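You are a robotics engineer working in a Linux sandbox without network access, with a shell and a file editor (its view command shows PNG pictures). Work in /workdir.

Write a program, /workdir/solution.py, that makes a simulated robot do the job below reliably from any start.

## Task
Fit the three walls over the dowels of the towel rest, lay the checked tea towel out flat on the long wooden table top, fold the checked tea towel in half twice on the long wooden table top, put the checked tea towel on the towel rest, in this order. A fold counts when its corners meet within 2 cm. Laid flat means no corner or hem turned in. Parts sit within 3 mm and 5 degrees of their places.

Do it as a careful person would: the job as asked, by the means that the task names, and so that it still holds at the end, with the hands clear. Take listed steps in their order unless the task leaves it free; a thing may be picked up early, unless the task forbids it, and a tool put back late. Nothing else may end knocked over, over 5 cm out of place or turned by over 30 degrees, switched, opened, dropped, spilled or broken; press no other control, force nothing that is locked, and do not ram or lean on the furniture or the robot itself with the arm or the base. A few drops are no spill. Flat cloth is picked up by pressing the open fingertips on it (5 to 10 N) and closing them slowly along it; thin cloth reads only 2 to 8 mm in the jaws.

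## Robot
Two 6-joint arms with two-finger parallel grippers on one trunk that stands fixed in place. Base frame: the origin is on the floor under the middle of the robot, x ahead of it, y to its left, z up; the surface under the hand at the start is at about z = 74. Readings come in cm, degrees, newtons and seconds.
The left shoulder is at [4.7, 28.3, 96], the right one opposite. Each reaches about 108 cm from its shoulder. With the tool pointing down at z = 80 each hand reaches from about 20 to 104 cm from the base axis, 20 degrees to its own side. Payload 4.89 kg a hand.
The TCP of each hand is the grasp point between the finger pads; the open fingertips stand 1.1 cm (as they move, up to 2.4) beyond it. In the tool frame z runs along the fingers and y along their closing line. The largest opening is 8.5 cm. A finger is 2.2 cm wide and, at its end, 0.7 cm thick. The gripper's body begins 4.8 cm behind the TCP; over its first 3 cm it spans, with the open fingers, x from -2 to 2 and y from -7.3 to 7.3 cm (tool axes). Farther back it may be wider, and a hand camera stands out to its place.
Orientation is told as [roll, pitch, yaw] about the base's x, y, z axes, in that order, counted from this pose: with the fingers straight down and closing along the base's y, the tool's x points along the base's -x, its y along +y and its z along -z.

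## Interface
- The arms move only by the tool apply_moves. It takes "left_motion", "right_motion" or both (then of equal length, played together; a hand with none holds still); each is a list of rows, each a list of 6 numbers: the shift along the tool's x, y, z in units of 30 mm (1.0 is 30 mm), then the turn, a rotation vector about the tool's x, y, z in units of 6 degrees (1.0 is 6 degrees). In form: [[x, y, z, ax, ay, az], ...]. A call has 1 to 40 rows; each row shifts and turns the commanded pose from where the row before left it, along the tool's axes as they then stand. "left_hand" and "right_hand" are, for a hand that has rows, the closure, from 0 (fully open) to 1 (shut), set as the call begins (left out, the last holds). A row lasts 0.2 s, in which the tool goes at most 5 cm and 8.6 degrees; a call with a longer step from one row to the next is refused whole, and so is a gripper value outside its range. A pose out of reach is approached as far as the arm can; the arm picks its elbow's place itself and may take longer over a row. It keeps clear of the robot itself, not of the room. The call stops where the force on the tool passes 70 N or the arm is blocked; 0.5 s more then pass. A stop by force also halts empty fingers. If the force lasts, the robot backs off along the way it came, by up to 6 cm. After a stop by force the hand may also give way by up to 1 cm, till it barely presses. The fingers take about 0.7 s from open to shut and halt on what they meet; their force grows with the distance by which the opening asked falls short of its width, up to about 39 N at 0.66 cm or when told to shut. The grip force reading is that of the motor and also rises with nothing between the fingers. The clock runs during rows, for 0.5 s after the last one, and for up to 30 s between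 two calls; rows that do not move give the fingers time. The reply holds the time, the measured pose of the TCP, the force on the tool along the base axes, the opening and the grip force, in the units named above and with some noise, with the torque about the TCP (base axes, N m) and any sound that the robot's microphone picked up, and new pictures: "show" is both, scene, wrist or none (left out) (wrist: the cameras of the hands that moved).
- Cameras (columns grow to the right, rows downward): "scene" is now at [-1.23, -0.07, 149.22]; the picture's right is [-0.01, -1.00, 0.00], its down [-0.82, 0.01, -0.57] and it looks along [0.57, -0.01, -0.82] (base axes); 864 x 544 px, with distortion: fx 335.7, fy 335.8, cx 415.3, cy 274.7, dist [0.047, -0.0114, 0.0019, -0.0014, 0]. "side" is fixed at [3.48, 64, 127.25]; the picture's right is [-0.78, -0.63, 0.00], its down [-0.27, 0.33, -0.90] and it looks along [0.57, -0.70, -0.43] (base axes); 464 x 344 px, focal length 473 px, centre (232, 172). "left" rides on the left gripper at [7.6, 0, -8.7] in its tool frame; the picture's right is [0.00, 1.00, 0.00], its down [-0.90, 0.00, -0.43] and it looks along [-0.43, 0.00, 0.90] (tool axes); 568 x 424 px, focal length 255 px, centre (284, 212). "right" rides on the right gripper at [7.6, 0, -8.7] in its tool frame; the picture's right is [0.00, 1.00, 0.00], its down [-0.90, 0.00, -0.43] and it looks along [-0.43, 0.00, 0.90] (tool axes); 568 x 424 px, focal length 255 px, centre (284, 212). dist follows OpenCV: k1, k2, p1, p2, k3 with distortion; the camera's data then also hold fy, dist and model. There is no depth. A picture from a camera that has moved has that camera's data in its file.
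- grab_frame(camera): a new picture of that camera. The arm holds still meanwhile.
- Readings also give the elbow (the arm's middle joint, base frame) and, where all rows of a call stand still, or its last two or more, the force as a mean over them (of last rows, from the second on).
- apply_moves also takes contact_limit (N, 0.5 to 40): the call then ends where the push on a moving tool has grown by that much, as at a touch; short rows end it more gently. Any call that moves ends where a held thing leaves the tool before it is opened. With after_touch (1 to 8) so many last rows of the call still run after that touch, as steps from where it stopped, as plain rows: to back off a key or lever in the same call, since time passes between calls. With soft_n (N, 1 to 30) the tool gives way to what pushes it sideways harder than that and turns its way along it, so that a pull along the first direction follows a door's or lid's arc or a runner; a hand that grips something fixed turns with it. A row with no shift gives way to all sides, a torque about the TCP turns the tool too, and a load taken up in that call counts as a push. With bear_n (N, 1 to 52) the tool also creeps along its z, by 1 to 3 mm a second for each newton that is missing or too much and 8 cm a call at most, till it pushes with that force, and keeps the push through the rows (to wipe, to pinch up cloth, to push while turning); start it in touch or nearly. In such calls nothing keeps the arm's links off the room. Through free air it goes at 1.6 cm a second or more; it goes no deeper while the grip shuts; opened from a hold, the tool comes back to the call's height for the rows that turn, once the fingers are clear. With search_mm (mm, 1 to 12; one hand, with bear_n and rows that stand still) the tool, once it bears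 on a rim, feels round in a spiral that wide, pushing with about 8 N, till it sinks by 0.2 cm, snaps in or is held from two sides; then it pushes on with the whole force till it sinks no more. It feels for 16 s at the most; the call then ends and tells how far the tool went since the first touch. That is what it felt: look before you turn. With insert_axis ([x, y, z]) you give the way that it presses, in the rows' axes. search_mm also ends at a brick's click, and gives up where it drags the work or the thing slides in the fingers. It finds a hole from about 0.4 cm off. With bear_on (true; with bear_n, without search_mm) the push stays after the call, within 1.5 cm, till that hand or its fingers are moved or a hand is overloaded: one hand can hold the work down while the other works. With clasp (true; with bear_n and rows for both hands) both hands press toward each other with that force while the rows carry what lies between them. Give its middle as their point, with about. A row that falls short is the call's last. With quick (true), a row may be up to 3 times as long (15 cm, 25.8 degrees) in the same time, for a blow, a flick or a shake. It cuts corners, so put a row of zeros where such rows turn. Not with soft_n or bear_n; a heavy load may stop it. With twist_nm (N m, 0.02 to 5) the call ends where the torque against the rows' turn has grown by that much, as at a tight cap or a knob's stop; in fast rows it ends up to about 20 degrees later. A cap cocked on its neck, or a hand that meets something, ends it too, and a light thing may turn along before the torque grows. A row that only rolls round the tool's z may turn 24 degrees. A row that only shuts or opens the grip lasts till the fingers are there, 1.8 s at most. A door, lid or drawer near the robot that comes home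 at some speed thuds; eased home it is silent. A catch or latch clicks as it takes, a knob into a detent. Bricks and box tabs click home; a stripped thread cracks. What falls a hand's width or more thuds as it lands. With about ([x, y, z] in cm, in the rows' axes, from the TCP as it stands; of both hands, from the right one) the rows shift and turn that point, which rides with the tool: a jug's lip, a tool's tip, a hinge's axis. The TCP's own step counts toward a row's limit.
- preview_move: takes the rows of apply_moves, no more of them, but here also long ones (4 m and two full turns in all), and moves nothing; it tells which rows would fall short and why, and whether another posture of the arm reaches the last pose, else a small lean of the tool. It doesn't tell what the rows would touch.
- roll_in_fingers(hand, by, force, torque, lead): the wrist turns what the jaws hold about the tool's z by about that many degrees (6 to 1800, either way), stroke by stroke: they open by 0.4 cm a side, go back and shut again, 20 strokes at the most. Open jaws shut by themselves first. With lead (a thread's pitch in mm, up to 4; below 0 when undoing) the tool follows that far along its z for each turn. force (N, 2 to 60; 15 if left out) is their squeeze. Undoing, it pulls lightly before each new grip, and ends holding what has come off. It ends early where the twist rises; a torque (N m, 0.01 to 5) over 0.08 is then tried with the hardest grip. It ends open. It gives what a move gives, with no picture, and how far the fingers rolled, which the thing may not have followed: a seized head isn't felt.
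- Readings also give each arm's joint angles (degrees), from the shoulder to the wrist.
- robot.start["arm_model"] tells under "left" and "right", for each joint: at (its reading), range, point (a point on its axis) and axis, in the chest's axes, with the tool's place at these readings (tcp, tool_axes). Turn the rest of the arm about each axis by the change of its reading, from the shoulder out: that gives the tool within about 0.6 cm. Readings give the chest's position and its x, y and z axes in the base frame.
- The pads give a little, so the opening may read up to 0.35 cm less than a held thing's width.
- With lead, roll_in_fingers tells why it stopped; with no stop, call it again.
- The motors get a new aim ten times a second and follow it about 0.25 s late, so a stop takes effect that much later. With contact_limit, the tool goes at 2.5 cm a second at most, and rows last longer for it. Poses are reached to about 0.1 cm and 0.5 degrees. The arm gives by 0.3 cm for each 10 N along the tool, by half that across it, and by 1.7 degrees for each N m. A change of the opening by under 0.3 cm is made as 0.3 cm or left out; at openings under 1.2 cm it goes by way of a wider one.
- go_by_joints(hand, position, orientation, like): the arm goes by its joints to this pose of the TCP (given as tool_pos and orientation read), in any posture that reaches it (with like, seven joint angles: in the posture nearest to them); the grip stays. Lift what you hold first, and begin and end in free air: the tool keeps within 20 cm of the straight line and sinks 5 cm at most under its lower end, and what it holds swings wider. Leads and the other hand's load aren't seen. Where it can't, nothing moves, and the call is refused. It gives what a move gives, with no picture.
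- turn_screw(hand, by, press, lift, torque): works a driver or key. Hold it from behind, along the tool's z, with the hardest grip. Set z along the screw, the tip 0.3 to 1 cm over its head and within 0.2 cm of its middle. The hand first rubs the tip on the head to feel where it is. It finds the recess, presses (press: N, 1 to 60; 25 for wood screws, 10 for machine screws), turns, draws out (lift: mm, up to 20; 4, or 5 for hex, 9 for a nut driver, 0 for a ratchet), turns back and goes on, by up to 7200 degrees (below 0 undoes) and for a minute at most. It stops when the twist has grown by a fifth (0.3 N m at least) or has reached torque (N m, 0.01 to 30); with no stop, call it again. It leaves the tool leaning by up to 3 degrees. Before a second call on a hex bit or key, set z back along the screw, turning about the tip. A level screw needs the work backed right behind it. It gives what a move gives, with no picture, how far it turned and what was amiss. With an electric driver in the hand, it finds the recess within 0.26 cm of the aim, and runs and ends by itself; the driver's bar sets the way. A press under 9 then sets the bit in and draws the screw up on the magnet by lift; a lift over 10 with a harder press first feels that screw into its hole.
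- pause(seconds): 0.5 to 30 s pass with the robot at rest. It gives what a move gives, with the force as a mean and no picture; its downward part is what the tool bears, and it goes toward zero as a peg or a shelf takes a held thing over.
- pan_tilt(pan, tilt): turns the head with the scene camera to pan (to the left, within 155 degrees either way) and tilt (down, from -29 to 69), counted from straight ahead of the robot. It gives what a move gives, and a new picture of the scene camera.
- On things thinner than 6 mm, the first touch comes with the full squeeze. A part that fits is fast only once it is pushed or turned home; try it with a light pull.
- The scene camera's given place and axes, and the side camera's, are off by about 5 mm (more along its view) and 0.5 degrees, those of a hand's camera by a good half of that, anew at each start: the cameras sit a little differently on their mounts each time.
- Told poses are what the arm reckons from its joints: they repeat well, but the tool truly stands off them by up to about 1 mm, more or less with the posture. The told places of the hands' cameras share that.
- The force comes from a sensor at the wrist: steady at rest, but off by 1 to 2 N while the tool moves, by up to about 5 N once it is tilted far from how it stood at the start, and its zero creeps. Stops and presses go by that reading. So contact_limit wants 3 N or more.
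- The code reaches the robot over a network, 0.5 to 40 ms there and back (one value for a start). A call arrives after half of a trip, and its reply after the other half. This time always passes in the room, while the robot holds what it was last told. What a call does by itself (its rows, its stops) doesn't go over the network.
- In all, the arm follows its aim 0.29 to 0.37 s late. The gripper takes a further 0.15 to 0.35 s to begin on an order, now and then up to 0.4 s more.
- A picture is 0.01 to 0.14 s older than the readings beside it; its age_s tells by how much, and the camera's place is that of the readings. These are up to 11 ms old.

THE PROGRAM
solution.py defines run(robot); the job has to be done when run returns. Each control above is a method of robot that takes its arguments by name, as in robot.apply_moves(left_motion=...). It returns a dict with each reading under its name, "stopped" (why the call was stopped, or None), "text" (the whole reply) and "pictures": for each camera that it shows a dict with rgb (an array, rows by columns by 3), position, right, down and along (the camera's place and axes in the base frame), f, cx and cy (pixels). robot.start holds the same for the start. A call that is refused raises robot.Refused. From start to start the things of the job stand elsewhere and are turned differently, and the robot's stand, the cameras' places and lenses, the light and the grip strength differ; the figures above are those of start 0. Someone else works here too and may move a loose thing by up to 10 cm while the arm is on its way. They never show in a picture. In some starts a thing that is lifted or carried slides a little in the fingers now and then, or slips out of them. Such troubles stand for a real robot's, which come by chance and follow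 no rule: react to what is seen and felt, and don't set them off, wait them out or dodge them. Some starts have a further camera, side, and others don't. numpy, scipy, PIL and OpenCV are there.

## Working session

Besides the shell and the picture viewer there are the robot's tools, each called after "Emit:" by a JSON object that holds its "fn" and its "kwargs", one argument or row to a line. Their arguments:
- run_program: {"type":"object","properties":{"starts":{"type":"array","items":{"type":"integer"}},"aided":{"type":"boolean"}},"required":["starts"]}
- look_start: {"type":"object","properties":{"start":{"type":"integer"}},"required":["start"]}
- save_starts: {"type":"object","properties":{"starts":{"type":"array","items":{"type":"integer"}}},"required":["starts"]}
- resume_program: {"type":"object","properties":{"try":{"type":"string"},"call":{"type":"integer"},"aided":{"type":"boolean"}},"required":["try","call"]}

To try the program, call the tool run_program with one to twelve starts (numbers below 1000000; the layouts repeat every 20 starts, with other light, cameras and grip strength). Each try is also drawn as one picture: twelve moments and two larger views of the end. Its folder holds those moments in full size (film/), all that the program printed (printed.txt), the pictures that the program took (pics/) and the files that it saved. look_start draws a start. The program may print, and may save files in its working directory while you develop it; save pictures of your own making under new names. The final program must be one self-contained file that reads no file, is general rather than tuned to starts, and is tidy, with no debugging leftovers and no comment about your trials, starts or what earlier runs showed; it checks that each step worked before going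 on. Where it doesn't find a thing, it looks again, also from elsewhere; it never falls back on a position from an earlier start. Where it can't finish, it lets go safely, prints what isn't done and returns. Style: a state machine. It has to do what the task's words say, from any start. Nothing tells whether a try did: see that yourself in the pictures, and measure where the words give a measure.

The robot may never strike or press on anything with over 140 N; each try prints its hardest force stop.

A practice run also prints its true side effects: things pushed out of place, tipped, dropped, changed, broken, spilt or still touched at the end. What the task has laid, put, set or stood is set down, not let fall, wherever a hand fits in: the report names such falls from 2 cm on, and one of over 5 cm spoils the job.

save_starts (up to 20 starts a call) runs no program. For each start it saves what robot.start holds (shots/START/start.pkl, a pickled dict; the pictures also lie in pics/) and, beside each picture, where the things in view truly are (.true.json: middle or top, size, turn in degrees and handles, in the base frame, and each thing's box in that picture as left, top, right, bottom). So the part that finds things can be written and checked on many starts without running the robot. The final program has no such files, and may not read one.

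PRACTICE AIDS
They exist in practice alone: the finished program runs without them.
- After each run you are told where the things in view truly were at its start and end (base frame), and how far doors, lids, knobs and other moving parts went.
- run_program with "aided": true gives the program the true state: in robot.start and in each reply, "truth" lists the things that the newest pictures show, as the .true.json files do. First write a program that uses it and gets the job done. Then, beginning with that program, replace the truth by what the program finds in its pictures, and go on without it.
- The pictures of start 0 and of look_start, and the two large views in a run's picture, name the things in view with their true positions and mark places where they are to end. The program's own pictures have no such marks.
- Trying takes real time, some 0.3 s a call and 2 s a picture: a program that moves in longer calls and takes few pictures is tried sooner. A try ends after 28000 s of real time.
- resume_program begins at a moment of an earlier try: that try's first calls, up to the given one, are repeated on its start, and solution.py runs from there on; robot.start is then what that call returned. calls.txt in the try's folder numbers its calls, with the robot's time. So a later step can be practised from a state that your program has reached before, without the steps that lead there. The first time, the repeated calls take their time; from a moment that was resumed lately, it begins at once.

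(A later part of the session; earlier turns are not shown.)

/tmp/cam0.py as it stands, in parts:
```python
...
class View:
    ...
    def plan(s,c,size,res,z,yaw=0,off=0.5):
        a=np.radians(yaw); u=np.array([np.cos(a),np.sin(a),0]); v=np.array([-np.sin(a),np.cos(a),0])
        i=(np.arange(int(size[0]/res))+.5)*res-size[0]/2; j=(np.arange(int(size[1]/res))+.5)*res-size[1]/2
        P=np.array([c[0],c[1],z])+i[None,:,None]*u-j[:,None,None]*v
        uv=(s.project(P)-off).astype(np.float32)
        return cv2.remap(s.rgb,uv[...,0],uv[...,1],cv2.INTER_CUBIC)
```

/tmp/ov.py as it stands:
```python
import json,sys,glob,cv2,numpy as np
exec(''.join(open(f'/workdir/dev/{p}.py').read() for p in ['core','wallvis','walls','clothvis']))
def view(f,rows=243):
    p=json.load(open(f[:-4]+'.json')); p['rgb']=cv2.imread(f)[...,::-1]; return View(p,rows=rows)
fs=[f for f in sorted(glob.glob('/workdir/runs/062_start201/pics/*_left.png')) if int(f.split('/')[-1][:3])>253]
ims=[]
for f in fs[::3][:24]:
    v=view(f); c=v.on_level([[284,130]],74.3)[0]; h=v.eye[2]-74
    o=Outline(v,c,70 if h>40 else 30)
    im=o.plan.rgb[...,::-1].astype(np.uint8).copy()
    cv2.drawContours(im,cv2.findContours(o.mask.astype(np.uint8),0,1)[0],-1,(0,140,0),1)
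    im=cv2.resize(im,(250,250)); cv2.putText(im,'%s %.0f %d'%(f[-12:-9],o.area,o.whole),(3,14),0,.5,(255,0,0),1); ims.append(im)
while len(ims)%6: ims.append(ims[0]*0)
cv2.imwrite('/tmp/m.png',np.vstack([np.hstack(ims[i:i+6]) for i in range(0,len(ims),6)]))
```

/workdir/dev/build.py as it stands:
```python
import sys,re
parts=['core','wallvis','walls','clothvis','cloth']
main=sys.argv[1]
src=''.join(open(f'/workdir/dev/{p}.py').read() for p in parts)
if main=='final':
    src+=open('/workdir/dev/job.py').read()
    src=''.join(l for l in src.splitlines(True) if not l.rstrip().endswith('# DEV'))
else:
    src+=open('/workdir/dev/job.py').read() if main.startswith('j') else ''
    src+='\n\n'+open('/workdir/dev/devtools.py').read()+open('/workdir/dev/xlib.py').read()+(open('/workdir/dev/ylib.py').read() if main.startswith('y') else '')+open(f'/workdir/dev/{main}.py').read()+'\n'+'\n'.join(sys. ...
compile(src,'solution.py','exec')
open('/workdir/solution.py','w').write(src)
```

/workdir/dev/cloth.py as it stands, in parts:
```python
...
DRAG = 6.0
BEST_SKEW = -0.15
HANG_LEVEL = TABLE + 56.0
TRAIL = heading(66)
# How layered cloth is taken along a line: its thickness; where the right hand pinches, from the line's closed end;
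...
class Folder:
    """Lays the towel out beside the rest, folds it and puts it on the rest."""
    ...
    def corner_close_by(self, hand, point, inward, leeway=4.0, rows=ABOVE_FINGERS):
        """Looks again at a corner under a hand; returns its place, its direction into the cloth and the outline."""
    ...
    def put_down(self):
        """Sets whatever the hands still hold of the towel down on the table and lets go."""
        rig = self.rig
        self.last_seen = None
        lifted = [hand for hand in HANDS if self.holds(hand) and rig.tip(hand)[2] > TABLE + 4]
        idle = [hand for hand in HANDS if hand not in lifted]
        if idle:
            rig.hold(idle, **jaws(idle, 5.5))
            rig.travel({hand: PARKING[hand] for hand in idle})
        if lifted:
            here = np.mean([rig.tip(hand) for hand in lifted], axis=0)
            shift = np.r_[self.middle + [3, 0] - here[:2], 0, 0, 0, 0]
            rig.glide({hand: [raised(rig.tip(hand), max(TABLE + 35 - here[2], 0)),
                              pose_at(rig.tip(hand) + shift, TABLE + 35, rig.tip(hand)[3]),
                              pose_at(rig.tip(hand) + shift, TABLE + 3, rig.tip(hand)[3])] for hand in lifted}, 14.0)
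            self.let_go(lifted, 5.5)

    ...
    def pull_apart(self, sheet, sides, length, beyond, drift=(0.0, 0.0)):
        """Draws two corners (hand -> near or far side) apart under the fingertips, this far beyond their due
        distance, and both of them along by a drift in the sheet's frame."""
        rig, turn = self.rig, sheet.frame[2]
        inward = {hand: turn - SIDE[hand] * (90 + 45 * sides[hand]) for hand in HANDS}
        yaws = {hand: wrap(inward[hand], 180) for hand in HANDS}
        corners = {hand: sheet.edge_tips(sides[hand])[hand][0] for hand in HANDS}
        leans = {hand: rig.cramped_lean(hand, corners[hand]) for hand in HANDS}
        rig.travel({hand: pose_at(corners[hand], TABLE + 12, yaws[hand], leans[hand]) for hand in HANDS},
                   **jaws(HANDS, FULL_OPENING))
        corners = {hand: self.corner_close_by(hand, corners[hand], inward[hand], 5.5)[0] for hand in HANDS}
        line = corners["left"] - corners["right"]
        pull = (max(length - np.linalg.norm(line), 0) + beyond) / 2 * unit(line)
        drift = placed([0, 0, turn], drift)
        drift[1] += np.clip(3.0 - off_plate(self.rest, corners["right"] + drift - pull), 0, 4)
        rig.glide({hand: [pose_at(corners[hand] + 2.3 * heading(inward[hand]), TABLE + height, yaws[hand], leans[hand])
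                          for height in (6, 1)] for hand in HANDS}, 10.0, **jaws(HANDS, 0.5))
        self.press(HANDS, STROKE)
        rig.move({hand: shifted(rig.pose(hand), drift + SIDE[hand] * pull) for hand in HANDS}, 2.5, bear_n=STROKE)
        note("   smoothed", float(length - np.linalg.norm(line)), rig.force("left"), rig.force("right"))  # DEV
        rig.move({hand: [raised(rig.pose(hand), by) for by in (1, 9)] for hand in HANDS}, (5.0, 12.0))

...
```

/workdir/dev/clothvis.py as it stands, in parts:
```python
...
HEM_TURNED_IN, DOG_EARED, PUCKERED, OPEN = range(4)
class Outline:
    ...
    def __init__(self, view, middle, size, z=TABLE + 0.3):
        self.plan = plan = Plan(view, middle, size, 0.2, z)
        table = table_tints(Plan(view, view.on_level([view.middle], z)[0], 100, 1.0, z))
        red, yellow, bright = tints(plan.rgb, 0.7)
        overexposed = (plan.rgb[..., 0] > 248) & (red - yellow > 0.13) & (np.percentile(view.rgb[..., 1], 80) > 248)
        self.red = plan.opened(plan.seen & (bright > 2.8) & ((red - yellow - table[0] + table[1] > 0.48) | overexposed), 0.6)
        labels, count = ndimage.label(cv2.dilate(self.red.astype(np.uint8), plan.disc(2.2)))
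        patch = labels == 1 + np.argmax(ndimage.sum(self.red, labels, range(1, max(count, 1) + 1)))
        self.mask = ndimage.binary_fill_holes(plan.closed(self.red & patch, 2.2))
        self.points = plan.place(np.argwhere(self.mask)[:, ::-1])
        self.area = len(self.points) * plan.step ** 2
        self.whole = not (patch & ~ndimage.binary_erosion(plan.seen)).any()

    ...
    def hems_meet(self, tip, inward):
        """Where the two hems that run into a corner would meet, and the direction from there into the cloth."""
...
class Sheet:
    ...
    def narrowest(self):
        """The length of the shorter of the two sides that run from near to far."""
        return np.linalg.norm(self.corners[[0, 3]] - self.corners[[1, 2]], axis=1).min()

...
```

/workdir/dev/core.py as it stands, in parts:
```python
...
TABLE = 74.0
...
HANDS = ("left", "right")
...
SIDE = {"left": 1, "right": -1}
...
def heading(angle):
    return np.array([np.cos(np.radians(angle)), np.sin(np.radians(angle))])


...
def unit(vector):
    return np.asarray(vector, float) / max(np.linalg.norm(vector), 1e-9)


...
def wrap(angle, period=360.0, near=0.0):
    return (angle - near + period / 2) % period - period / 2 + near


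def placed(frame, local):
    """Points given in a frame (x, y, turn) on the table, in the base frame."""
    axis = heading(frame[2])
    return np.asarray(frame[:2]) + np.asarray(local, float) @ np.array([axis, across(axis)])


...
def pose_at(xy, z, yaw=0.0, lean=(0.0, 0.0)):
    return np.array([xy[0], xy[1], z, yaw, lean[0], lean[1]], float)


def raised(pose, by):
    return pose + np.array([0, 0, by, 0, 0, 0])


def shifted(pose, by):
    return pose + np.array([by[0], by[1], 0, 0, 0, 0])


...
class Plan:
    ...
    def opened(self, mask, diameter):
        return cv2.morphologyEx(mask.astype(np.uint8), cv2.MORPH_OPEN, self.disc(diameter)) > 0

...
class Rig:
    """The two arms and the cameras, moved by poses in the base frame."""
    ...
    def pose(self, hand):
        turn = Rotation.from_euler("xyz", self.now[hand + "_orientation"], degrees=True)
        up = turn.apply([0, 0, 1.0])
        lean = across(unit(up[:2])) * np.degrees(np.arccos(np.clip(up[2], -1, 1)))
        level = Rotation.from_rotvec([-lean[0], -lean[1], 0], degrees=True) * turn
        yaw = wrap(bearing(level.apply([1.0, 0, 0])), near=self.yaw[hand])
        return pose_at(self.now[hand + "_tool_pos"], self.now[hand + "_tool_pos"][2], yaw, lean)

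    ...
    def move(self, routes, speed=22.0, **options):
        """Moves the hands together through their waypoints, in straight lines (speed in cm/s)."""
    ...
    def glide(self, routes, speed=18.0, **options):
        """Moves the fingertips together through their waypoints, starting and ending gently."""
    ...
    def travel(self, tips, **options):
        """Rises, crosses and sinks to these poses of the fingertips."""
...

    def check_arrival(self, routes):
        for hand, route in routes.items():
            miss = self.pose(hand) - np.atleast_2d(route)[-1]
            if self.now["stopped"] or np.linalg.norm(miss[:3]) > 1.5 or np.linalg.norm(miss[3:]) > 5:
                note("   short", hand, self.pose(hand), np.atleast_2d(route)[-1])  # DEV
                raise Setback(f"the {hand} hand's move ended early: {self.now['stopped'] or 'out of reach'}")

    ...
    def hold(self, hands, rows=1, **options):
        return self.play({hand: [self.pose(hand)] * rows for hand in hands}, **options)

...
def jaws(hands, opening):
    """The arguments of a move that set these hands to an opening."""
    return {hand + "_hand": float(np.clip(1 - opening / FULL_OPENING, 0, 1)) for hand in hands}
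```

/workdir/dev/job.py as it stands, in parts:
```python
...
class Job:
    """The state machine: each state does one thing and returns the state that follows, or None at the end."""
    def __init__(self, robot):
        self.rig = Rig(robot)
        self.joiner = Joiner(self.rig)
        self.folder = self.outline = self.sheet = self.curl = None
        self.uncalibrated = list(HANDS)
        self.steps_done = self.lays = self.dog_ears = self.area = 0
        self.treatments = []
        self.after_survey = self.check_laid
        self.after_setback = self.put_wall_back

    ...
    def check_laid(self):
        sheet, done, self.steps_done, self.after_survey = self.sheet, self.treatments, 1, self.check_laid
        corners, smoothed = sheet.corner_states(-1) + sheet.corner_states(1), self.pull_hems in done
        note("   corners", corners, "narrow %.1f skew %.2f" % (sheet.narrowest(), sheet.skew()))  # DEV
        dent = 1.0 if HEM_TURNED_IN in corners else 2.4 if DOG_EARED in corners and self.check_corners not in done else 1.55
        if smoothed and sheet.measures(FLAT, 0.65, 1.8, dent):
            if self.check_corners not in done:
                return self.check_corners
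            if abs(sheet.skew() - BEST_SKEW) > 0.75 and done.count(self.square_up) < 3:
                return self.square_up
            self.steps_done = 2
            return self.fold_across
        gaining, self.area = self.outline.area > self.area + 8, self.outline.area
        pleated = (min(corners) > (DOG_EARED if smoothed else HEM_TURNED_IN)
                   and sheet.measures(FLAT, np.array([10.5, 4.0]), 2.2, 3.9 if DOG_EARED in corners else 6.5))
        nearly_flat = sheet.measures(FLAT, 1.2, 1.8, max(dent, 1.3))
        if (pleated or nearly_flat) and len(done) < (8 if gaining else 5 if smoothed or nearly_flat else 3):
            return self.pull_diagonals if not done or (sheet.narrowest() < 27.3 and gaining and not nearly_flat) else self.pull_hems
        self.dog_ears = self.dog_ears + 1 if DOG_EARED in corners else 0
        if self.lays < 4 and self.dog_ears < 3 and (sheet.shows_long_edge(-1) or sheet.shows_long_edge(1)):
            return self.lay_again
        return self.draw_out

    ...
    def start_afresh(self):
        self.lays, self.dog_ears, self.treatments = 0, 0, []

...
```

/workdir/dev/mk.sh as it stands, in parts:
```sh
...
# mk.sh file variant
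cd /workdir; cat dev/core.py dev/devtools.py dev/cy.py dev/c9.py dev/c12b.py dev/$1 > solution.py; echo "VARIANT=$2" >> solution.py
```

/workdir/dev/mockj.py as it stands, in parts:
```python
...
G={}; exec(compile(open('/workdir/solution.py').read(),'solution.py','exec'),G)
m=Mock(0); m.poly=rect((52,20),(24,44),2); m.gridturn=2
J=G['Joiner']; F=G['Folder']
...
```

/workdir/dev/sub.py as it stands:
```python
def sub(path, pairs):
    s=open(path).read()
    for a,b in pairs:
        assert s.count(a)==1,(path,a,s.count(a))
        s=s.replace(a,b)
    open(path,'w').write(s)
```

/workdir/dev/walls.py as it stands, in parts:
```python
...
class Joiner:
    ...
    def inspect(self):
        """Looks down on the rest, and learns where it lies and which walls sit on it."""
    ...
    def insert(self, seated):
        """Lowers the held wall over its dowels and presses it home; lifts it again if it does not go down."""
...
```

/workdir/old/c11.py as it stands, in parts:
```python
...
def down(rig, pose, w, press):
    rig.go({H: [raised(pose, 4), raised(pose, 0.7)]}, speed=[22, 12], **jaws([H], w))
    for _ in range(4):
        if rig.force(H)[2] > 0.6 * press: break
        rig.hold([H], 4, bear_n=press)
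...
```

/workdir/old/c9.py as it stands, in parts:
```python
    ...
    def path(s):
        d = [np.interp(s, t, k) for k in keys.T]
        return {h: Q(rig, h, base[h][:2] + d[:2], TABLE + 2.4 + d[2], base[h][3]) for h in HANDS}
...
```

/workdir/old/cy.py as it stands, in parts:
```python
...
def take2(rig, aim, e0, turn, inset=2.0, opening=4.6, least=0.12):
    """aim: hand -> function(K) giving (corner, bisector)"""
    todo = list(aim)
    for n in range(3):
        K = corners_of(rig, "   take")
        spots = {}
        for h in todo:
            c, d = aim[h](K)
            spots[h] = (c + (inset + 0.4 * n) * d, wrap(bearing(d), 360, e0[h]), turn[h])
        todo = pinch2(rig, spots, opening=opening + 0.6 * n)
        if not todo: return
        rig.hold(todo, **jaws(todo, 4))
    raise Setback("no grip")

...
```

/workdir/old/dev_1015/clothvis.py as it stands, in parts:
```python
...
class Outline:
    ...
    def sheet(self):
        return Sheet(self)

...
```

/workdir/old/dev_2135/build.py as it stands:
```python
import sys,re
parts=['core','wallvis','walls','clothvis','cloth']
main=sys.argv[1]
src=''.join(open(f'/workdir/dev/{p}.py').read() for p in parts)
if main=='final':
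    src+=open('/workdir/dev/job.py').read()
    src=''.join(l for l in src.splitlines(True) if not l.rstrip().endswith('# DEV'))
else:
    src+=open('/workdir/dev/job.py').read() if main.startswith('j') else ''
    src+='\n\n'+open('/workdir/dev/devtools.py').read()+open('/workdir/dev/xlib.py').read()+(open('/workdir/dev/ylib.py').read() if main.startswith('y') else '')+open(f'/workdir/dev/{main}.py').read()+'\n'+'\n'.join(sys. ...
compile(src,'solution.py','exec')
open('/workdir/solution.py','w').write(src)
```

View /tmp/m.png

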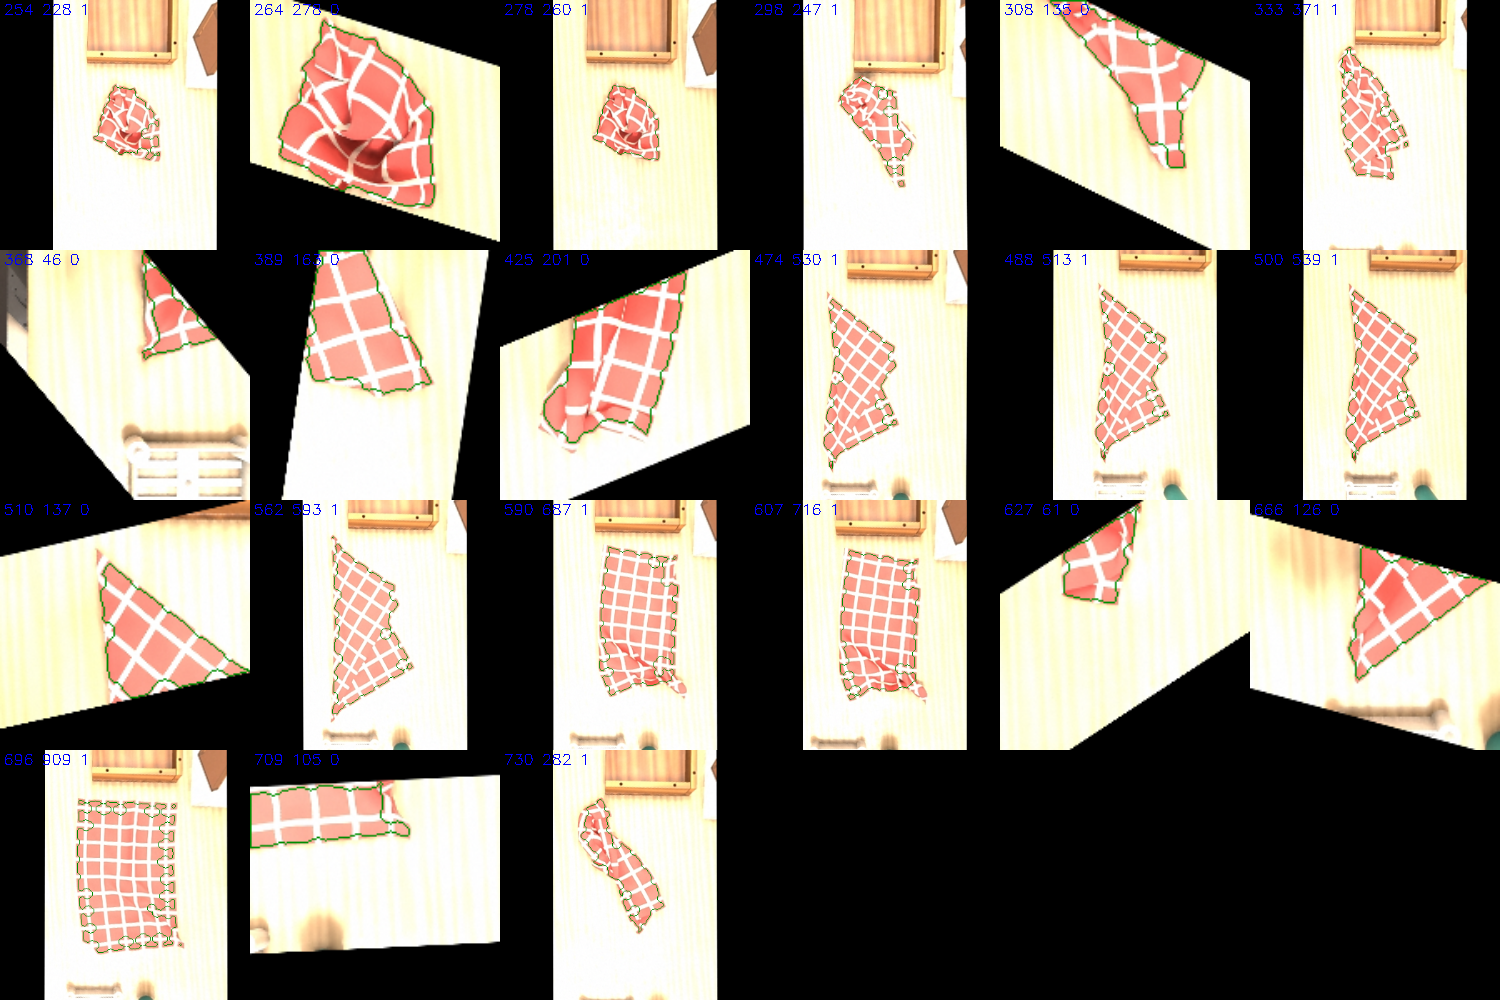

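```bash
cd /workdir && python3 - <<'EOF'
import sys; sys.path.insert(0,'dev')
from sub import sub
sub('dev/clothvis.py',[('''        overexposed = (plan.rgb[..., 0] > 248) & (red - yellow > 0.13) & (np.percentile(view.rgb[..., 1], 80) > 248)
        self.red = plan.opened(plan.seen & (bright > 2.8) & ((red - yellow - table[0] + table[1] > 0.48) | overexposed), 0.6)
''','''        squares = (bright > 2.8) & (red - yellow - table[0] + table[1] > 0.48)
        if np.percentile(view.rgb[..., 1], 80) > 248:  # overexposure turns the squares pink and eats into them
            squares |= (plan.rgb[..., 0] > 245) & (red - yellow > 0.13)
            squares = ndimage.binary_dilation(squares, np.ones((3, 3)))
        self.red = plan.opened(plan.seen & squares, 0.6)
''')])
sub('dev/core.py',[('''    def check_arrival(self, routes):''','''    def part(self):
        """Draws hands that work close together apart; the upper one rises the more."""
        gap = self.pose("left") - self.pose("right")
        if np.linalg.norm(gap[:3]) < 24:
            self.move({hand: raised(shifted(self.pose(hand), 8 * SIDE[hand] * unit(gap[:2])),
                                    14 if SIDE[hand] * gap[2] > 0 else 7) for hand in HANDS}, 10.0)

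    def check_arrival(self, routes):''')])
sub('dev/cloth.py',[('''            rig.hold(idle, **jaws(idle, 5.5))
            rig.travel(''','''            rig.hold(idle, **jaws(idle, 5.5))
            rig.part()
            rig.travel('''),
('''        rig, turn = self.rig, sheet.frame[2]
        inward = {hand: turn - SIDE[hand] * (90 + 45 * sides[hand]) for hand in HANDS}
        yaws = {hand: wrap(inward[hand], 180) for hand in HANDS}
''','''        rig, turn, deep = self.rig, sheet.frame[2], sheet.narrowest() < DEEP_PLEAT
        inward = {hand: turn - SIDE[hand] * (90 + 45 * sides[hand]) for hand in HANDS}
        yaws = {hand: turn - 90 * SIDE[hand] if deep else wrap(inward[hand], 180) for hand in HANDS}
'''),
('''        corners = {hand: self.corner_close_by(hand, corners[hand], inward[hand], 5.5)[0] for hand in HANDS}
        line''','''        spots = {}
        for hand in HANDS:
            corners[hand], _, close = self.corner_close_by(hand, corners[hand], inward[hand], 5.5)
            spots[hand] = corners[hand] + 2.3 * heading(inward[hand])
            if deep:
                corners[hand] = close.hems_meet(corners[hand], inward[hand])[0]
                spots[hand] = placed([*corners[hand], turn], [-0.7 * sides[hand], -2.8 * SIDE[hand]])
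        line'''),
('''        rig.glide({hand: [pose_at(corners[hand] + 2.3 * heading(inward[hand]), TABLE + height, yaws[hand], leans[hand])
                          for height in (6, 1)] for hand in HANDS}, 10.0, **jaws(HANDS, 0.5))''',
'''        rig.glide({hand: [pose_at(spots[hand], TABLE + height, yaws[hand], leans[hand]) for height in (6, 1)]
                   for hand in HANDS}, 10.0, **jaws(HANDS, 0.5))'''),
('''        distance, and both of them along by a drift in the sheet's frame."""''','''        distance, and both of them along by a drift in the sheet's frame. A deep pleat comes so near to the long
        hem that the fingertips keep to the hem's very edge, lest they pin the pleat down."""'''),
('BEST_SKEW = -0.15\n','BEST_SKEW = -0.15\nDEEP_PLEAT = 23.5\n')])
sub('dev/job.py',[
('self.steps_done = self.lays = self.dog_ears = self.area = 0','self.steps_done = self.lays = self.area = 0'),
('self.lays, self.dog_ears, self.treatments = 0, 0, []','self.lays, self.treatments = 0, []'),
('''        self.dog_ears = self.dog_ears + 1 if DOG_EARED in corners else 0
        if self.lays < 4 and self.dog_ears < 3 and (''','''        if self.lays < 4 and ('''),
('''        pleated = (min(corners) > (DOG_EARED if smoothed else HEM_TURNED_IN)
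''','''        pleated = ((min(corners) > (DOG_EARED if smoothed else HEM_TURNED_IN) or (done and gaining and self.lays))
'''),
])
EOF
python3 /tmp/ov.py; sed -n '/def check_laid/,/def check_corners/p' dev/job.py
cat > dev/j3.py <<'EOF'
TIME_LIMIT = 400
def _check_walls(self):
    self.joiner.inspect()
    self.folder = self.folder or Folder(self.rig, self.joiner.frame, self.joiner.edge)
    self.steps_done = 1
    return self.survey
Job.check_walls = _check_walls
Job.calibrate = lambda self: (self.uncalibrated.clear(), self.locate_rest)[1]
_cl = Job.check_laid
def _check_laid(self):
    nxt = _cl(self)
    if self.lays == 0 and nxt in (self.pull_diagonals, self.pull_hems):
        return self.lay_again
    if nxt in (self.square_up, self.fold_across): return self.clear_hands
    return nxt
_check_laid.__name__ = "check_laid"
Job.check_laid = _check_laid
EOF
grep -n "def calibrate_camera" -B2 -A22 dev/walls.py; grep -n "def find_rest" -A24 dev/walls.py; grep -n "STATE" runs/062_start219/log.txt | head -9
```

```text
    def check_laid(self):
        sheet, done, self.steps_done, self.after_survey = self.sheet, self.treatments, 1, self.check_laid
        corners, smoothed = sheet.corner_states(-1) + sheet.corner_states(1), self.pull_hems in done
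        note("   corners", corners, "narrow %.1f skew %.2f" % (sheet.narrowest(), sheet.skew()))  # DEV
        dent = 1.0 if HEM_TURNED_IN in corners else 2.4 if DOG_EARED in corners and self.check_corners not in done else 1.55
        if smoothed and sheet.measures(FLAT, 0.65, 1.8, dent):
            if self.check_corners not in done:
                return self.check_corners
            if abs(sheet.skew() - BEST_SKEW) > 0.75 and done.count(self.square_up) < 3:
                return self.square_up
            self.steps_done = 2
            return self.fold_across
        gaining, self.area = self.outline.area > self.area + 8, self.outline.area
        pleated = ((min(corners) > (DOG_EARED if smoothed else HEM_TURNED_IN) or (done and gaining and self.lays))
                   and sheet.measures(FLAT, np.array([10.5, 4.0]), 2.2, 3.9 if DOG_EARED in corners else 6.5))
        nearly_flat = sheet.measures(FLAT, 1.2, 1.8, max(dent, 1.3))
        if (pleated or nearly_flat) and len(done) < (8 if gaining else 5 if smoothed or nearly_flat else 3):
            return self.pull_diagonals if not done or (sheet.narrowest() < 27.3 and gaining and not nearly_flat) else self.pull_hems
        if self.lays < 4 and (sheet.shows_long_edge(-1) or sheet.shows_long_edge(1)):
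            return self.lay_again
        return self.draw_out

    def check_corners(self):
56-        raise Setback("the towel rest was not found")
57-
58:    def calibrate_camera(self, hand):
59-        """Learns how a hand's camera really sits from the pegs, seen from several sides."""
60-        rig, sightings = self.rig, []
61-        if hand == "left":
62-            rig.park("right", RIGHT_ASIDE)
63-        else:
64-            rig.park("left")
65-        for back, beside, height, yaw in CALIBRATION_VIEWS:
66-            view = self.look_from(placed([*self.frame[:2], yaw], [-back, beside]), height, yaw, hand)
67-            sightings.append((view, self.read_pegs(view, [self.frame])[1]))
68-        rig.park(hand)
69-        if sum(len(pegs) >= 3 for _, pegs in sightings) < 5:
70-            raise Setback("the dowels were not seen from all sides")
71-        fix, frame, left_over = calibrate(sightings, self.frame)
72-        note("calibrated", hand, fix, frame, left_over, [len(p) for _, p in sightings])  # DEV
73-        if left_over > 0.15:
74-            raise Setback("the towel rest did not keep its place while it was measured")
75-        rig.fix[hand], self.frame = fix, frame
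76-
77-    def inspect(self):
78-        """Looks down on the rest, and learns where it lies and which walls sit on it."""
79-        self.rig.park("left")
80-        holes, dowels = {}, {}
41:    def find_rest(self):
42-        """Finds the plate, which way round it lies, and the table's edge before it."""
43-        self.rig.travel(PARKING, **jaws(HANDS, FULL_OPENING))
44-        scene = self.rig.look("scene")
45-        for view in itertools.chain([scene], self.lookouts()):
46-            rough = find_plate(view)
47-            for back, height in ((13, 25), (7, 31)) if rough is not None else ():
48-                view = self.look_from(rough[:2] - [back, 0], height)
49-                closer = find_plate(view)
50-                rough = rough if closer is None else closer
51-                frame, pegs = self.read_pegs(view, [rough, rough + [0, 0, 180]])
52-                if len(pegs) >= 5:
53-                    self.frame = frame
54-                    self.edge = self.edge or find_table_edge(scene, frame)
55-                    return
56-        raise Setback("the towel rest was not found")
57-
58-    def calibrate_camera(self, hand):
59-        """Learns how a hand's camera really sits from the pegs, seen from several sides."""
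60-        rig, sightings = self.rig, []
61-        if hand == "left":
62-            rig.park("right", RIGHT_ASIDE)
63-        else:
64-            rig.park("left")
65-        for back, beside, height, yaw in CALIBRATION_VIEWS:
1:[   0|  0.0] STATE locate_rest
2:[   8|  5.3] STATE calibrate
4:[  49| 35.8] STATE locate_rest
5:[  49| 35.8] STATE calibrate
7:[  83| 61.0] STATE locate_rest
8:[  83| 61.0] STATE check_walls
10:[  86| 63.4] STATE fit_wall
15:[ 130| 91.5] STATE check_walls
17:[ 135| 95.5] STATE fit_wall
```

View /tmp/m.png

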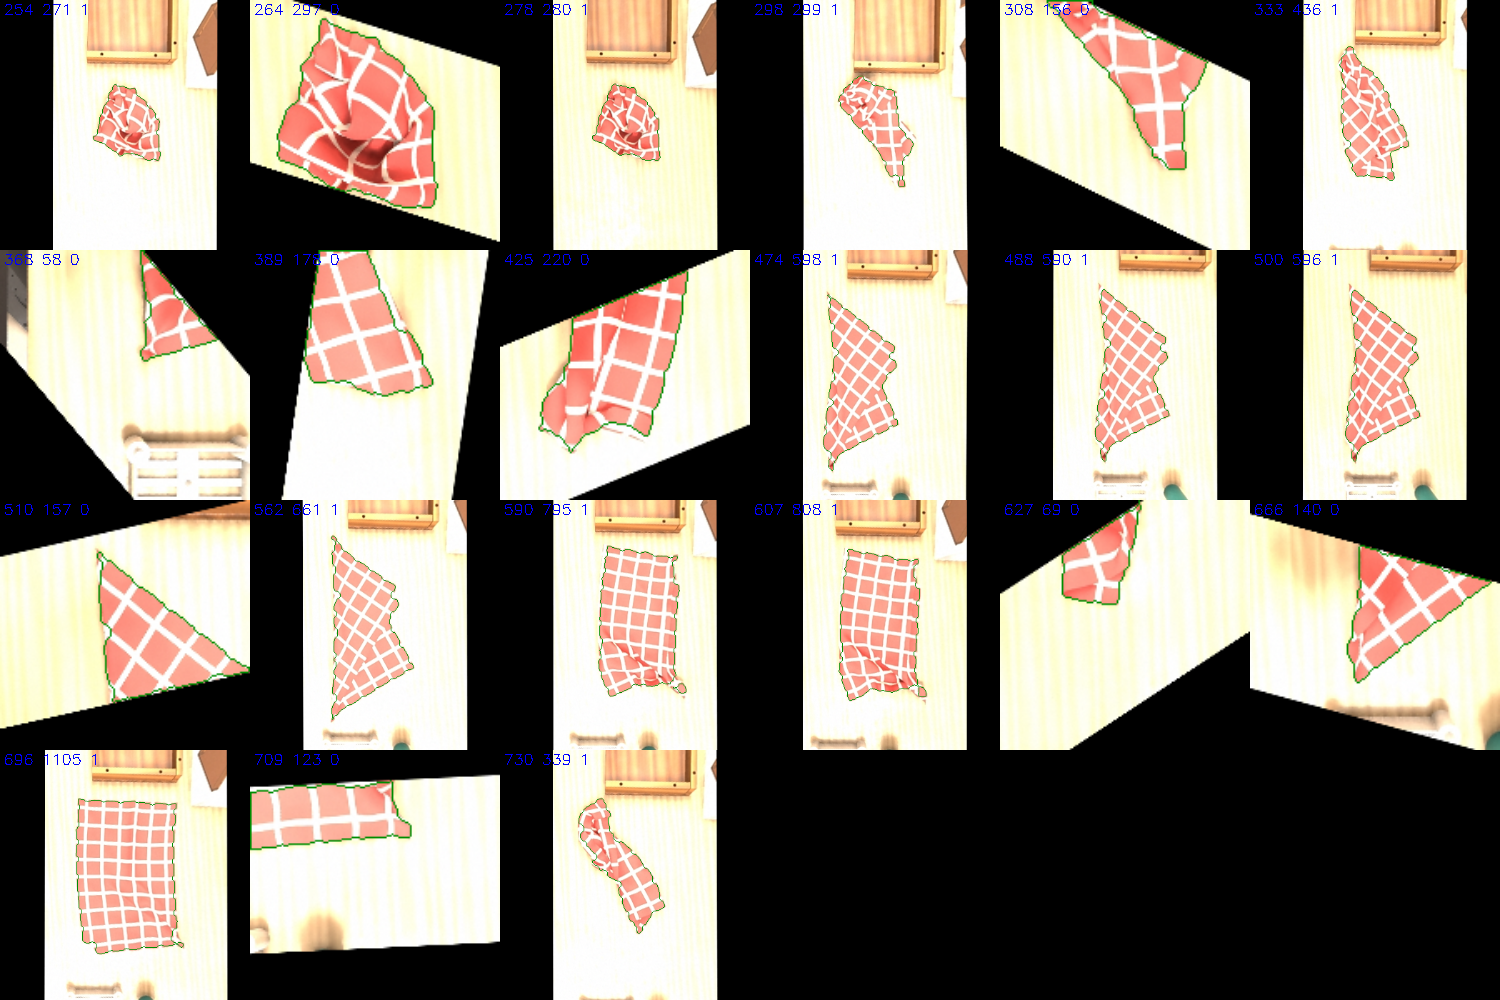

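```bash
cd /workdir && sed -i 's/np.percentile(view.rgb\[..., 1\], 80) > 248/np.percentile(view.rgb[..., 1], 60) > 248/' dev/clothvis.py && python3 /tmp/ov.py && sed -i '/^Job.calibrate/d; s/TIME_LIMIT = 400/TIME_LIMIT = 375/' dev/j3.py && python3 dev/build.py j1 && sed -i 's/m.poly=rect((52,20),(24,44),2)/m.poly=rect((52,20),(22,44),2)/' dev/mockj.py && python3 dev/mockj.py | cut -c1-400 && python3 dev/build.py j3 && python3 dev/mockj.py | cut -c1-600
```

```text
The job is done.
locate_rest calibrate locate_rest calibrate locate_rest check_walls survey check_laid corners [3, 3, 0, 3] narrow 21.4 skew -0.00 lay_again survey check_laid corners [3, 3, 3, 2] narrow 23.5 skew -0.13 pull_diagonals survey check_laid corners [3, 3, 3, 2] narrow 28.6 skew 0.20 pull_hems survey check_laid corners [3, 3, 2, 3] narrow 28.8 skew 2.07 check_corners unbend survey check_laid corners [3, 
Not done: laying the towel flat, the first fold, the second fold, putting the towel on the rest
locate_rest calibrate locate_rest calibrate locate_rest _check_walls survey check_laid corners [3, 3, 0, 3] narrow 21.4 skew -0.00 lay_again survey check_laid corners [3, 3, 3, 2] narrow 23.5 skew -0.13 pull_diagonals survey check_laid corners [3, 3, 3, 2] narrow 28.6 skew 0.20 pull_hems survey check_laid corners [3, 3, 2, 3] narrow 28.8 skew 2.07 check_corners unbend survey check_laid corners [3, 3, 2, 3] narrow 28.8 skew 2.07 check_corners turn_over survey lay_back survey check_laid corners [3, 3, 3, 2] narrow 23.7 skew -0.23 lay_again survey check_laid corners [3, 3, 3, 2] narrow 23.5 skew 
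```

Emit:
{"fn": "run_program", "kwargs": {
  "starts": [219,201,170,174,210,199],
  "aided": true
}}

```text
start 219: the program ran to its end; ended at 391 s after 197 calls; force stops 0; side effects: none; picture: runs/063_start219/film.png
truly, at the start (base frame, cm): towel rest middle [59.2, -17.7, 75.5], turned 91.0 degrees; long wall middle [42.9, -21.3, 75.8], turned -93.0 degrees; short wall middle [38.8, -23.5, 75.8], turned -90.0 degrees; short wall middle [35.4, -23.5, 75.8], turned 90.0 degrees; checked tea towel middle [53.3, 22.9, 76.3], its own corners [[52.3, 33.4, 74.1], [47.5, 18.3, 74.1], [47.9, 16.4, 76.5], [63.2, 26.9, 74.1]], 27% lying open; long wooden table top top [64.0, 5.0, 74.0], turned 90.0 degrees; towel rest top [60.1, -17.7, 75.2], turned 91.0 degrees; descaler box middle [54.5, -53.0, 75.4], turned 0.0 degrees; glove box middle [41.0, -53.0, 75.3], turned 0.0 degrees; cutlery cup middle [63.5, 62.5, 78.3], turned -90.0 degrees; towel rest leaflet middle [85.5, -20.7, 87.3], turned -93.0 degrees
truly, at the end (base frame, cm): towel rest middle [59.2, -17.7, 75.5], turned 91.0 degrees; long wall middle [42.9, -21.3, 75.8], turned -93.0 degrees; short wall middle [38.8, -23.5, 75.8], turned -90.0 degrees; short wall middle [35.4, -23.5, 75.8], turned 90.0 degrees; checked tea towel middle [46.4, 26.6, 74.1], its own corners [[29.3, 5.9, 74.5], [36.2, 47.4, 74.1], [63.5, 47.2, 74.4], [58.7, 2.8, 74.1]], 100% lying open; long wooden table top top [64.0, 5.0, 74.0], turned 90.0 degrees; towel rest top [60.1, -17.7, 75.2], turned 91.0 degrees; glove box middle [41.0, -53.0, 75.3], turned 0.0 degrees; glass tier middle [49.0, 69.8, 76.1], turned -90.0 degrees; cutlery cup middle [63.5, 62.5, 78.3], turned -90.0 degrees; descaler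 box middle [54.5, -53.0, 75.4], turned 0.0 degrees; drying peg middle [63.5, 69.4, 77.4], turned -90.0 degrees; dish soap box middle [39.0, -61.5, 75.5], turned 0.0 degrees; scourer box middle [51.5, -61.5, 75.9], turned 0.0 degrees
truly, parts that move: brown carton left wall turns from 90 (shut) to 0 (open) degrees: 2 at the start, 2 to 2 on the way, 2 at the end; brown carton left bottom flap turns from 90 (shut) to 0 (open) degrees: 0 at the start, 0 to 0 on the way, 0 at the end; brown carton left top flap turns from 90 (shut) to 0 (open) degrees: 0 at the start, 0 to 0 on the way, 0 at the end
Not done: laying the towel flat, the first fold, the second fold, putting the towel on the rest

start 201: the program ran to its end; ended at 413 s after 193 calls; force stops 0; side effects: none; picture: runs/063_start201/film.png
truly, at the start (base frame, cm): towel rest middle [50.6, -16.2, 75.5], turned -89.0 degrees; long wall middle [33.7, -23.0, 75.8], turned -84.0 degrees; short wall middle [27.5, -26.2, 75.8], turned -91.0 degrees; short wall middle [22.8, -29.7, 75.8], turned -90.0 degrees; checked tea towel middle [49.0, 15.9, 76.1], its own corners [[47.9, 25.1, 76.9], [43.0, 11.6, 74.1], [45.2, 6.5, 75.9], [58.1, 23.8, 74.1]], 23% lying open; long wooden table top top [54.0, 5.0, 74.0], turned 90.0 degrees; towel rest top [49.7, -16.2, 75.2], turned -89.0 degrees; towel rest leaflet middle [76.7, -14.4, 87.3], turned -87.0 degrees; descaler box middle [44.5, -53.0, 75.4], turned 0.0 degrees; sponge box middle [54.0, -60.5, 75.8], turned -90.0 degrees; scourer box middle [41.5, -61.5, 75.9], turned 0.0 degrees
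truly, at the end (base frame, cm): towel rest middle [50.6, -16.2, 75.5], turned -89.0 degrees; long wall middle [33.7, -23.0, 75.8], turned -84.0 degrees; short wall middle [27.5, -26.2, 75.8], turned -91.0 degrees; short wall middle [22.8, -29.7, 75.8], turned -90.0 degrees; checked tea towel middle [51.0, 25.8, 74.3], its own corners [[38.3, 2.9, 74.1], [36.4, 47.4, 74.3], [63.1, 48.2, 74.5], [58.2, 4.4, 74.1]], 87% lying open; long wooden table top top [54.0, 5.0, 74.0], turned 90.0 degrees; towel rest top [49.7, -16.2, 75.2], turned -89.0 degrees; cutlery cup middle [53.5, 62.5, 78.3], turned -90.0 degrees; drying peg middle [53.5, 69.4, 77.4], turned -90.0 degrees; glass tier middle [39.0, 69.8, 76.1], turned -90.0 degrees; descaler box middle [44.5, -53.0, 75.4], turned 0.0 degrees; glove box middle [31.0, -53.0, 75.3], turned 0.0 degrees; drying peg middle [53.5, 75.2, 77.4], turned -90.0 degrees; scourer box middle [41.5, -61.5, 75.9], turned 0.0 degrees; sponge box middle [54.0, -60.5, 75.8], turned -90.0 degrees
truly, parts that move: brown carton left top flap turns from 90 (shut) to 0 (open) degrees: 0 at the start, 0 to 0 on the way, 0 at the end; brown carton left wall turns from 90 (shut) to 0 (open) degrees: 2 at the start, 2 to 2 on the way, 2 at the end; brown carton front top flap turns from 90 (shut) to 0 (open) degrees: 0 at the start, 0 to 0 on the way, 0 at the end
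Not done: laying the towel flat, the first fold, the second fold, putting the towel on the rest

start 170: the program ran to its end; ended at 417 s after 192 calls; force stops 0; side effects: none; picture: runs/063_start170/film.png
truly, at the start (base frame, cm): towel rest middle [80.9, -14.9, 75.5], turned 84.0 degrees; long wall middle [62.3, -25.8, 75.8], turned -90.0 degrees; short wall middle [58.5, -27.5, 75.8], turned -89.0 degrees; short wall middle [52.4, -21.6, 75.8], turned -91.0 degrees; checked tea towel middle [73.9, 22.5, 76.0], its own corners [[74.0, 32.3, 76.0], [69.5, 17.6, 74.1], [70.0, 14.9, 77.4], [84.1, 29.1, 74.1]], 23% lying open; long wooden table top top [84.0, 5.0, 74.0], turned 90.0 degrees; towel rest top [81.8, -15.0, 75.2], turned 84.0 degrees; glove box middle [61.0, -53.0, 75.3], turned 0.0 degrees; descaler box middle [74.5, -53.0, 75.4], turned 0.0 degrees; scourer box middle [71.5, -61.5, 75.9], turned 0.0 degrees; dish soap box middle [59.0, -61.5, 75.5], turned 0.0 degrees; sponge box middle [84.0, -60.5, 75.8], turned -90.0 degrees
truly, at the end (base frame, cm): towel rest middle [80.9, -14.9, 75.5], turned 84.0 degrees; long wall middle [62.3, -25.8, 75.8], turned -90.0 degrees; short wall middle [58.5, -27.5, 75.8], turned -89.0 degrees; short wall middle [52.4, -21.6, 75.8], turned -91.0 degrees; checked tea towel middle [71.4, 26.6, 74.2], its own corners [[85.5, 48.5, 75.1], [85.0, 6.0, 74.1], [58.4, 3.3, 74.1], [56.6, 48.2, 74.1]], 95% lying open; long wooden table top top [84.0, 5.0, 74.0], turned 90.0 degrees; towel rest top [81.8, -15.0, 75.2], turned 84.0 degrees; glove box middle [61.0, -53.0, 75.3], turned 0.0 degrees
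truly, parts that move: brown carton left bottom flap turns from 90 (shut) to 0 (open) degrees: 0 at the start, 0 to 0 on the way, 0 at the end; brown carton front bottom flap turns from 90 (shut) to 0 (open) degrees: 0 at the start, 0 to 0 on the way, 0 at the end; brown carton left wall turns from 90 (shut) to 0 (open) degrees: 2 at the start, 2 to 2 on the way, 2 at the end
Setback in open_out: a corner would not come into the fingers
Not done: laying the towel flat, the first fold, the second fold, putting the towel on the rest

start 174: the program ran to its end; ended at 435 s after 215 calls; force stops 0; side effects: none; picture: runs/063_start174/film.png
truly, at the start (base frame, cm): towel rest middle [61.4, -23.0, 75.5], turned 99.0 degrees; long wall middle [44.0, -18.5, 75.8], turned -92.0 degrees; short wall middle [39.2, -17.9, 75.8], turned -87.0 degrees; short wall middle [34.5, -30.1, 75.8], turned 90.0 degrees; checked tea towel middle [59.6, 14.4, 76.3], its own corners [[62.6, 23.9, 76.1], [51.2, 12.2, 74.3], [53.7, 8.7, 77.6], [70.7, 13.1, 74.1]], 22% lying open; long wooden table top top [64.0, 5.0, 74.0], turned 90.0 degrees; towel rest top [62.3, -22.9, 75.2], turned 99.0 degrees; descaler box middle [54.5, -53.0, 75.4], turned 0.0 degrees; towel rest leaflet middle [86.9, -15.0, 87.3], turned -90.0 degrees; glove box middle [41.0, -53.0, 75.3], turned 0.0 degrees; sponge box middle [64.0, -60.5, 75.8], turned -90.0 degrees; scourer box middle [51.5, -61.5, 75.9], turned 0.0 degrees; dish soap box middle [39.0, -61.5, 75.5], turned 0.0 degrees
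truly, at the end (base frame, cm): towel rest middle [61.4, -23.0, 75.5], turned 99.0 degrees; long wall middle [43.8, -21.4, 75.8], turned -91.0 degrees; short wall middle [39.2, -17.9, 75.8], turned -87.0 degrees; short wall middle [34.5, -30.1, 75.8], turned 90.0 degrees; checked tea towel middle [60.4, 19.2, 74.1], its own corners [[47.1, -3.3, 74.5], [46.4, 41.2, 74.1], [72.4, 41.4, 74.1], [70.7, -1.1, 74.1]], 88% lying open; long wooden table top top [64.0, 5.0, 74.0], turned 90.0 degrees; towel rest top [62.3, -22.9, 75.2], turned 99.0 degrees; glove box middle [41.0, -53.0, 75.3], turned 0.0 degrees; glass tier middle [49.0, 69.8, 76.1], turned -90.0 degrees; cutlery cup middle [63.5, 62.5, 78.3], turned -90.0 degrees; descaler box middle [54.5, -53.0, 75.4], turned 0.0 degrees; drying peg middle [63.5, 69.4, 77.4], turned -90.0 degrees; dish soap box middle [39.0, -61.5, 75.5], turned 0.0 degrees; scourer box middle [51.5, -61.5, 75.9], turned 0.0 degrees
truly, parts that move: brown carton left wall turns from 90 (shut) to 0 (open) degrees: 2 at the start, 2 to 2 on the way, 2 at the end; brown carton left bottom flap turns from 90 (shut) to 0 (open) degrees: 0 at the start, 0 to 0 on the way, 0 at the end; brown carton left top flap turns from 90 (shut) to 0 (open) degrees: 0 at the start, 0 to 0 on the way, 0 at the end
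Not done: laying the towel flat, the first fold, the second fold, putting the towel on the rest

start 210: the program ran to its end; ended at 398 s after 182 calls; force stops 0; side effects: none; picture: runs/063_start210/film.png
truly, at the start (base frame, cm): towel rest middle [80.9, -15.0, 75.5], turned 84.0 degrees; long wall middle [62.3, -25.8, 75.8], turned -90.0 degrees; short wall middle [58.5, -27.5, 75.8], turned -89.0 degrees; short wall middle [52.4, -21.6, 75.8], turned -91.0 degrees; checked tea towel middle [73.9, 22.5, 76.0], its own corners [[74.0, 32.3, 76.0], [69.5, 17.6, 74.1], [70.0, 14.9, 77.4], [84.1, 29.0, 74.1]], 23% lying open; long wooden table top top [84.0, 5.0, 74.0], turned 90.0 degrees; towel rest top [81.8, -15.1, 75.2], turned 84.0 degrees; glove box middle [61.0, -53.0, 75.3], turned 0.0 degrees
truly, at the end (base frame, cm): towel rest middle [80.9, -15.0, 75.5], turned 84.0 degrees; long wall middle [62.3, -25.8, 75.8], turned -90.0 degrees; short wall middle [58.5, -27.5, 75.8], turned -89.0 degrees; short wall middle [52.4, -21.6, 75.8], turned -91.0 degrees; checked tea towel middle [59.0, 29.3, 74.4], its own corners [[53.6, 4.3, 75.1], [70.1, 42.2, 75.4], [56.2, 55.6, 74.1], [68.1, 18.3, 74.1]], 55% lying open; long wooden table top top [84.0, 5.0, 74.0], turned 90.0 degrees; towel rest top [81.8, -15.1, 75.2], turned 84.0 degrees; glove box middle [61.0, -53.0, 75.3], turned 0.0 degrees
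truly, parts that move: brown carton left bottom flap turns from 90 (shut) to 0 (open) degrees: 0 at the start, 0 to 0 on the way, 0 at the end; brown carton front bottom flap turns from 90 (shut) to 0 (open) degrees: 0 at the start, 0 to 0 on the way, 0 at the end; brown carton left wall turns from 90 (shut) to 0 (open) degrees: 2 at the start, 2 to 2 on the way, 2 at the end
Not done: laying the towel flat, the first fold, the second fold, putting the towel on the rest

start 199: the program ran to its end; ended at 385 s after 183 calls; force stops 0; side effects: none; picture: runs/063_start199/film.png
truly, at the start (base frame, cm): towel rest middle [59.3, -17.7, 75.5], turned 91.0 degrees; long wall middle [43.0, -21.2, 75.8], turned -93.0 degrees; short wall middle [38.8, -23.5, 75.8], turned -90.0 degrees; short wall middle [35.4, -23.5, 75.8], turned 91.0 degrees; checked tea towel middle [53.3, 22.9, 76.3], its own corners [[52.3, 33.4, 74.1], [47.5, 18.3, 74.1], [47.9, 16.5, 76.5], [63.2, 26.9, 74.1]], 27% lying open; long wooden table top top [64.0, 5.0, 74.0], turned 90.0 degrees; towel rest top [60.2, -17.7, 75.2], turned 91.0 degrees; towel rest leaflet middle [85.5, -20.7, 87.3], turned -93.0 degrees; descaler box middle [54.5, -53.0, 75.4], turned 0.0 degrees; sponge box middle [64.0, -60.5, 75.8], turned -90.0 degrees
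truly, at the end (base frame, cm): towel rest middle [60.0, -23.9, 75.5], turned 91.0 degrees; long wall middle [43.0, -21.2, 75.8], turned -93.0 degrees; short wall middle [38.8, -23.5, 75.8], turned -90.0 degrees; short wall middle [35.4, -23.5, 75.8], turned 91.0 degrees; checked tea towel middle [59.2, 24.7, 74.1], its own corners [[46.2, 2.7, 74.6], [50.6, 43.0, 74.1], [69.1, 46.3, 75.6], [68.4, 2.7, 74.1]], 76% lying open; long wooden table top top [64.0, 5.0, 74.0], turned 90.0 degrees; towel rest top [60.9, -23.9, 75.2], turned 91.0 degrees; glove box middle [41.0, -53.0, 75.3], turned 0.0 degrees; glass tier middle [49.0, 69.8, 76.1], turned -90.0 degrees; cutlery cup middle [63.5, 62.5, 78.3], turned -90.0 degrees; descaler box middle [54.5, -53.0, 75.4], turned 0.0 degrees; drying peg middle [63.5, 69.4, 77.4], turned -90.0 degrees; dish soap box middle [39.0, -61.5, 75.5], turned 0.0 degrees; scourer box middle [51.5, -61.5, 75.9], turned 0.0 degrees
truly, parts that move: brown carton left wall turns from 90 (shut) to 0 (open) degrees: 2 at the start, 2 to 2 on the way, 2 at the end; brown carton left bottom flap turns from 90 (shut) to 0 (open) degrees: 0 at the start, 0 to 0 on the way, 0 at the end; brown carton left top flap turns from 90 (shut) to 0 (open) degrees: 0 at the start, 0 to 0 on the way, 0 at the end
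Not done: laying the towel flat, the first fold, the second fold, putting the towel on the rest
```

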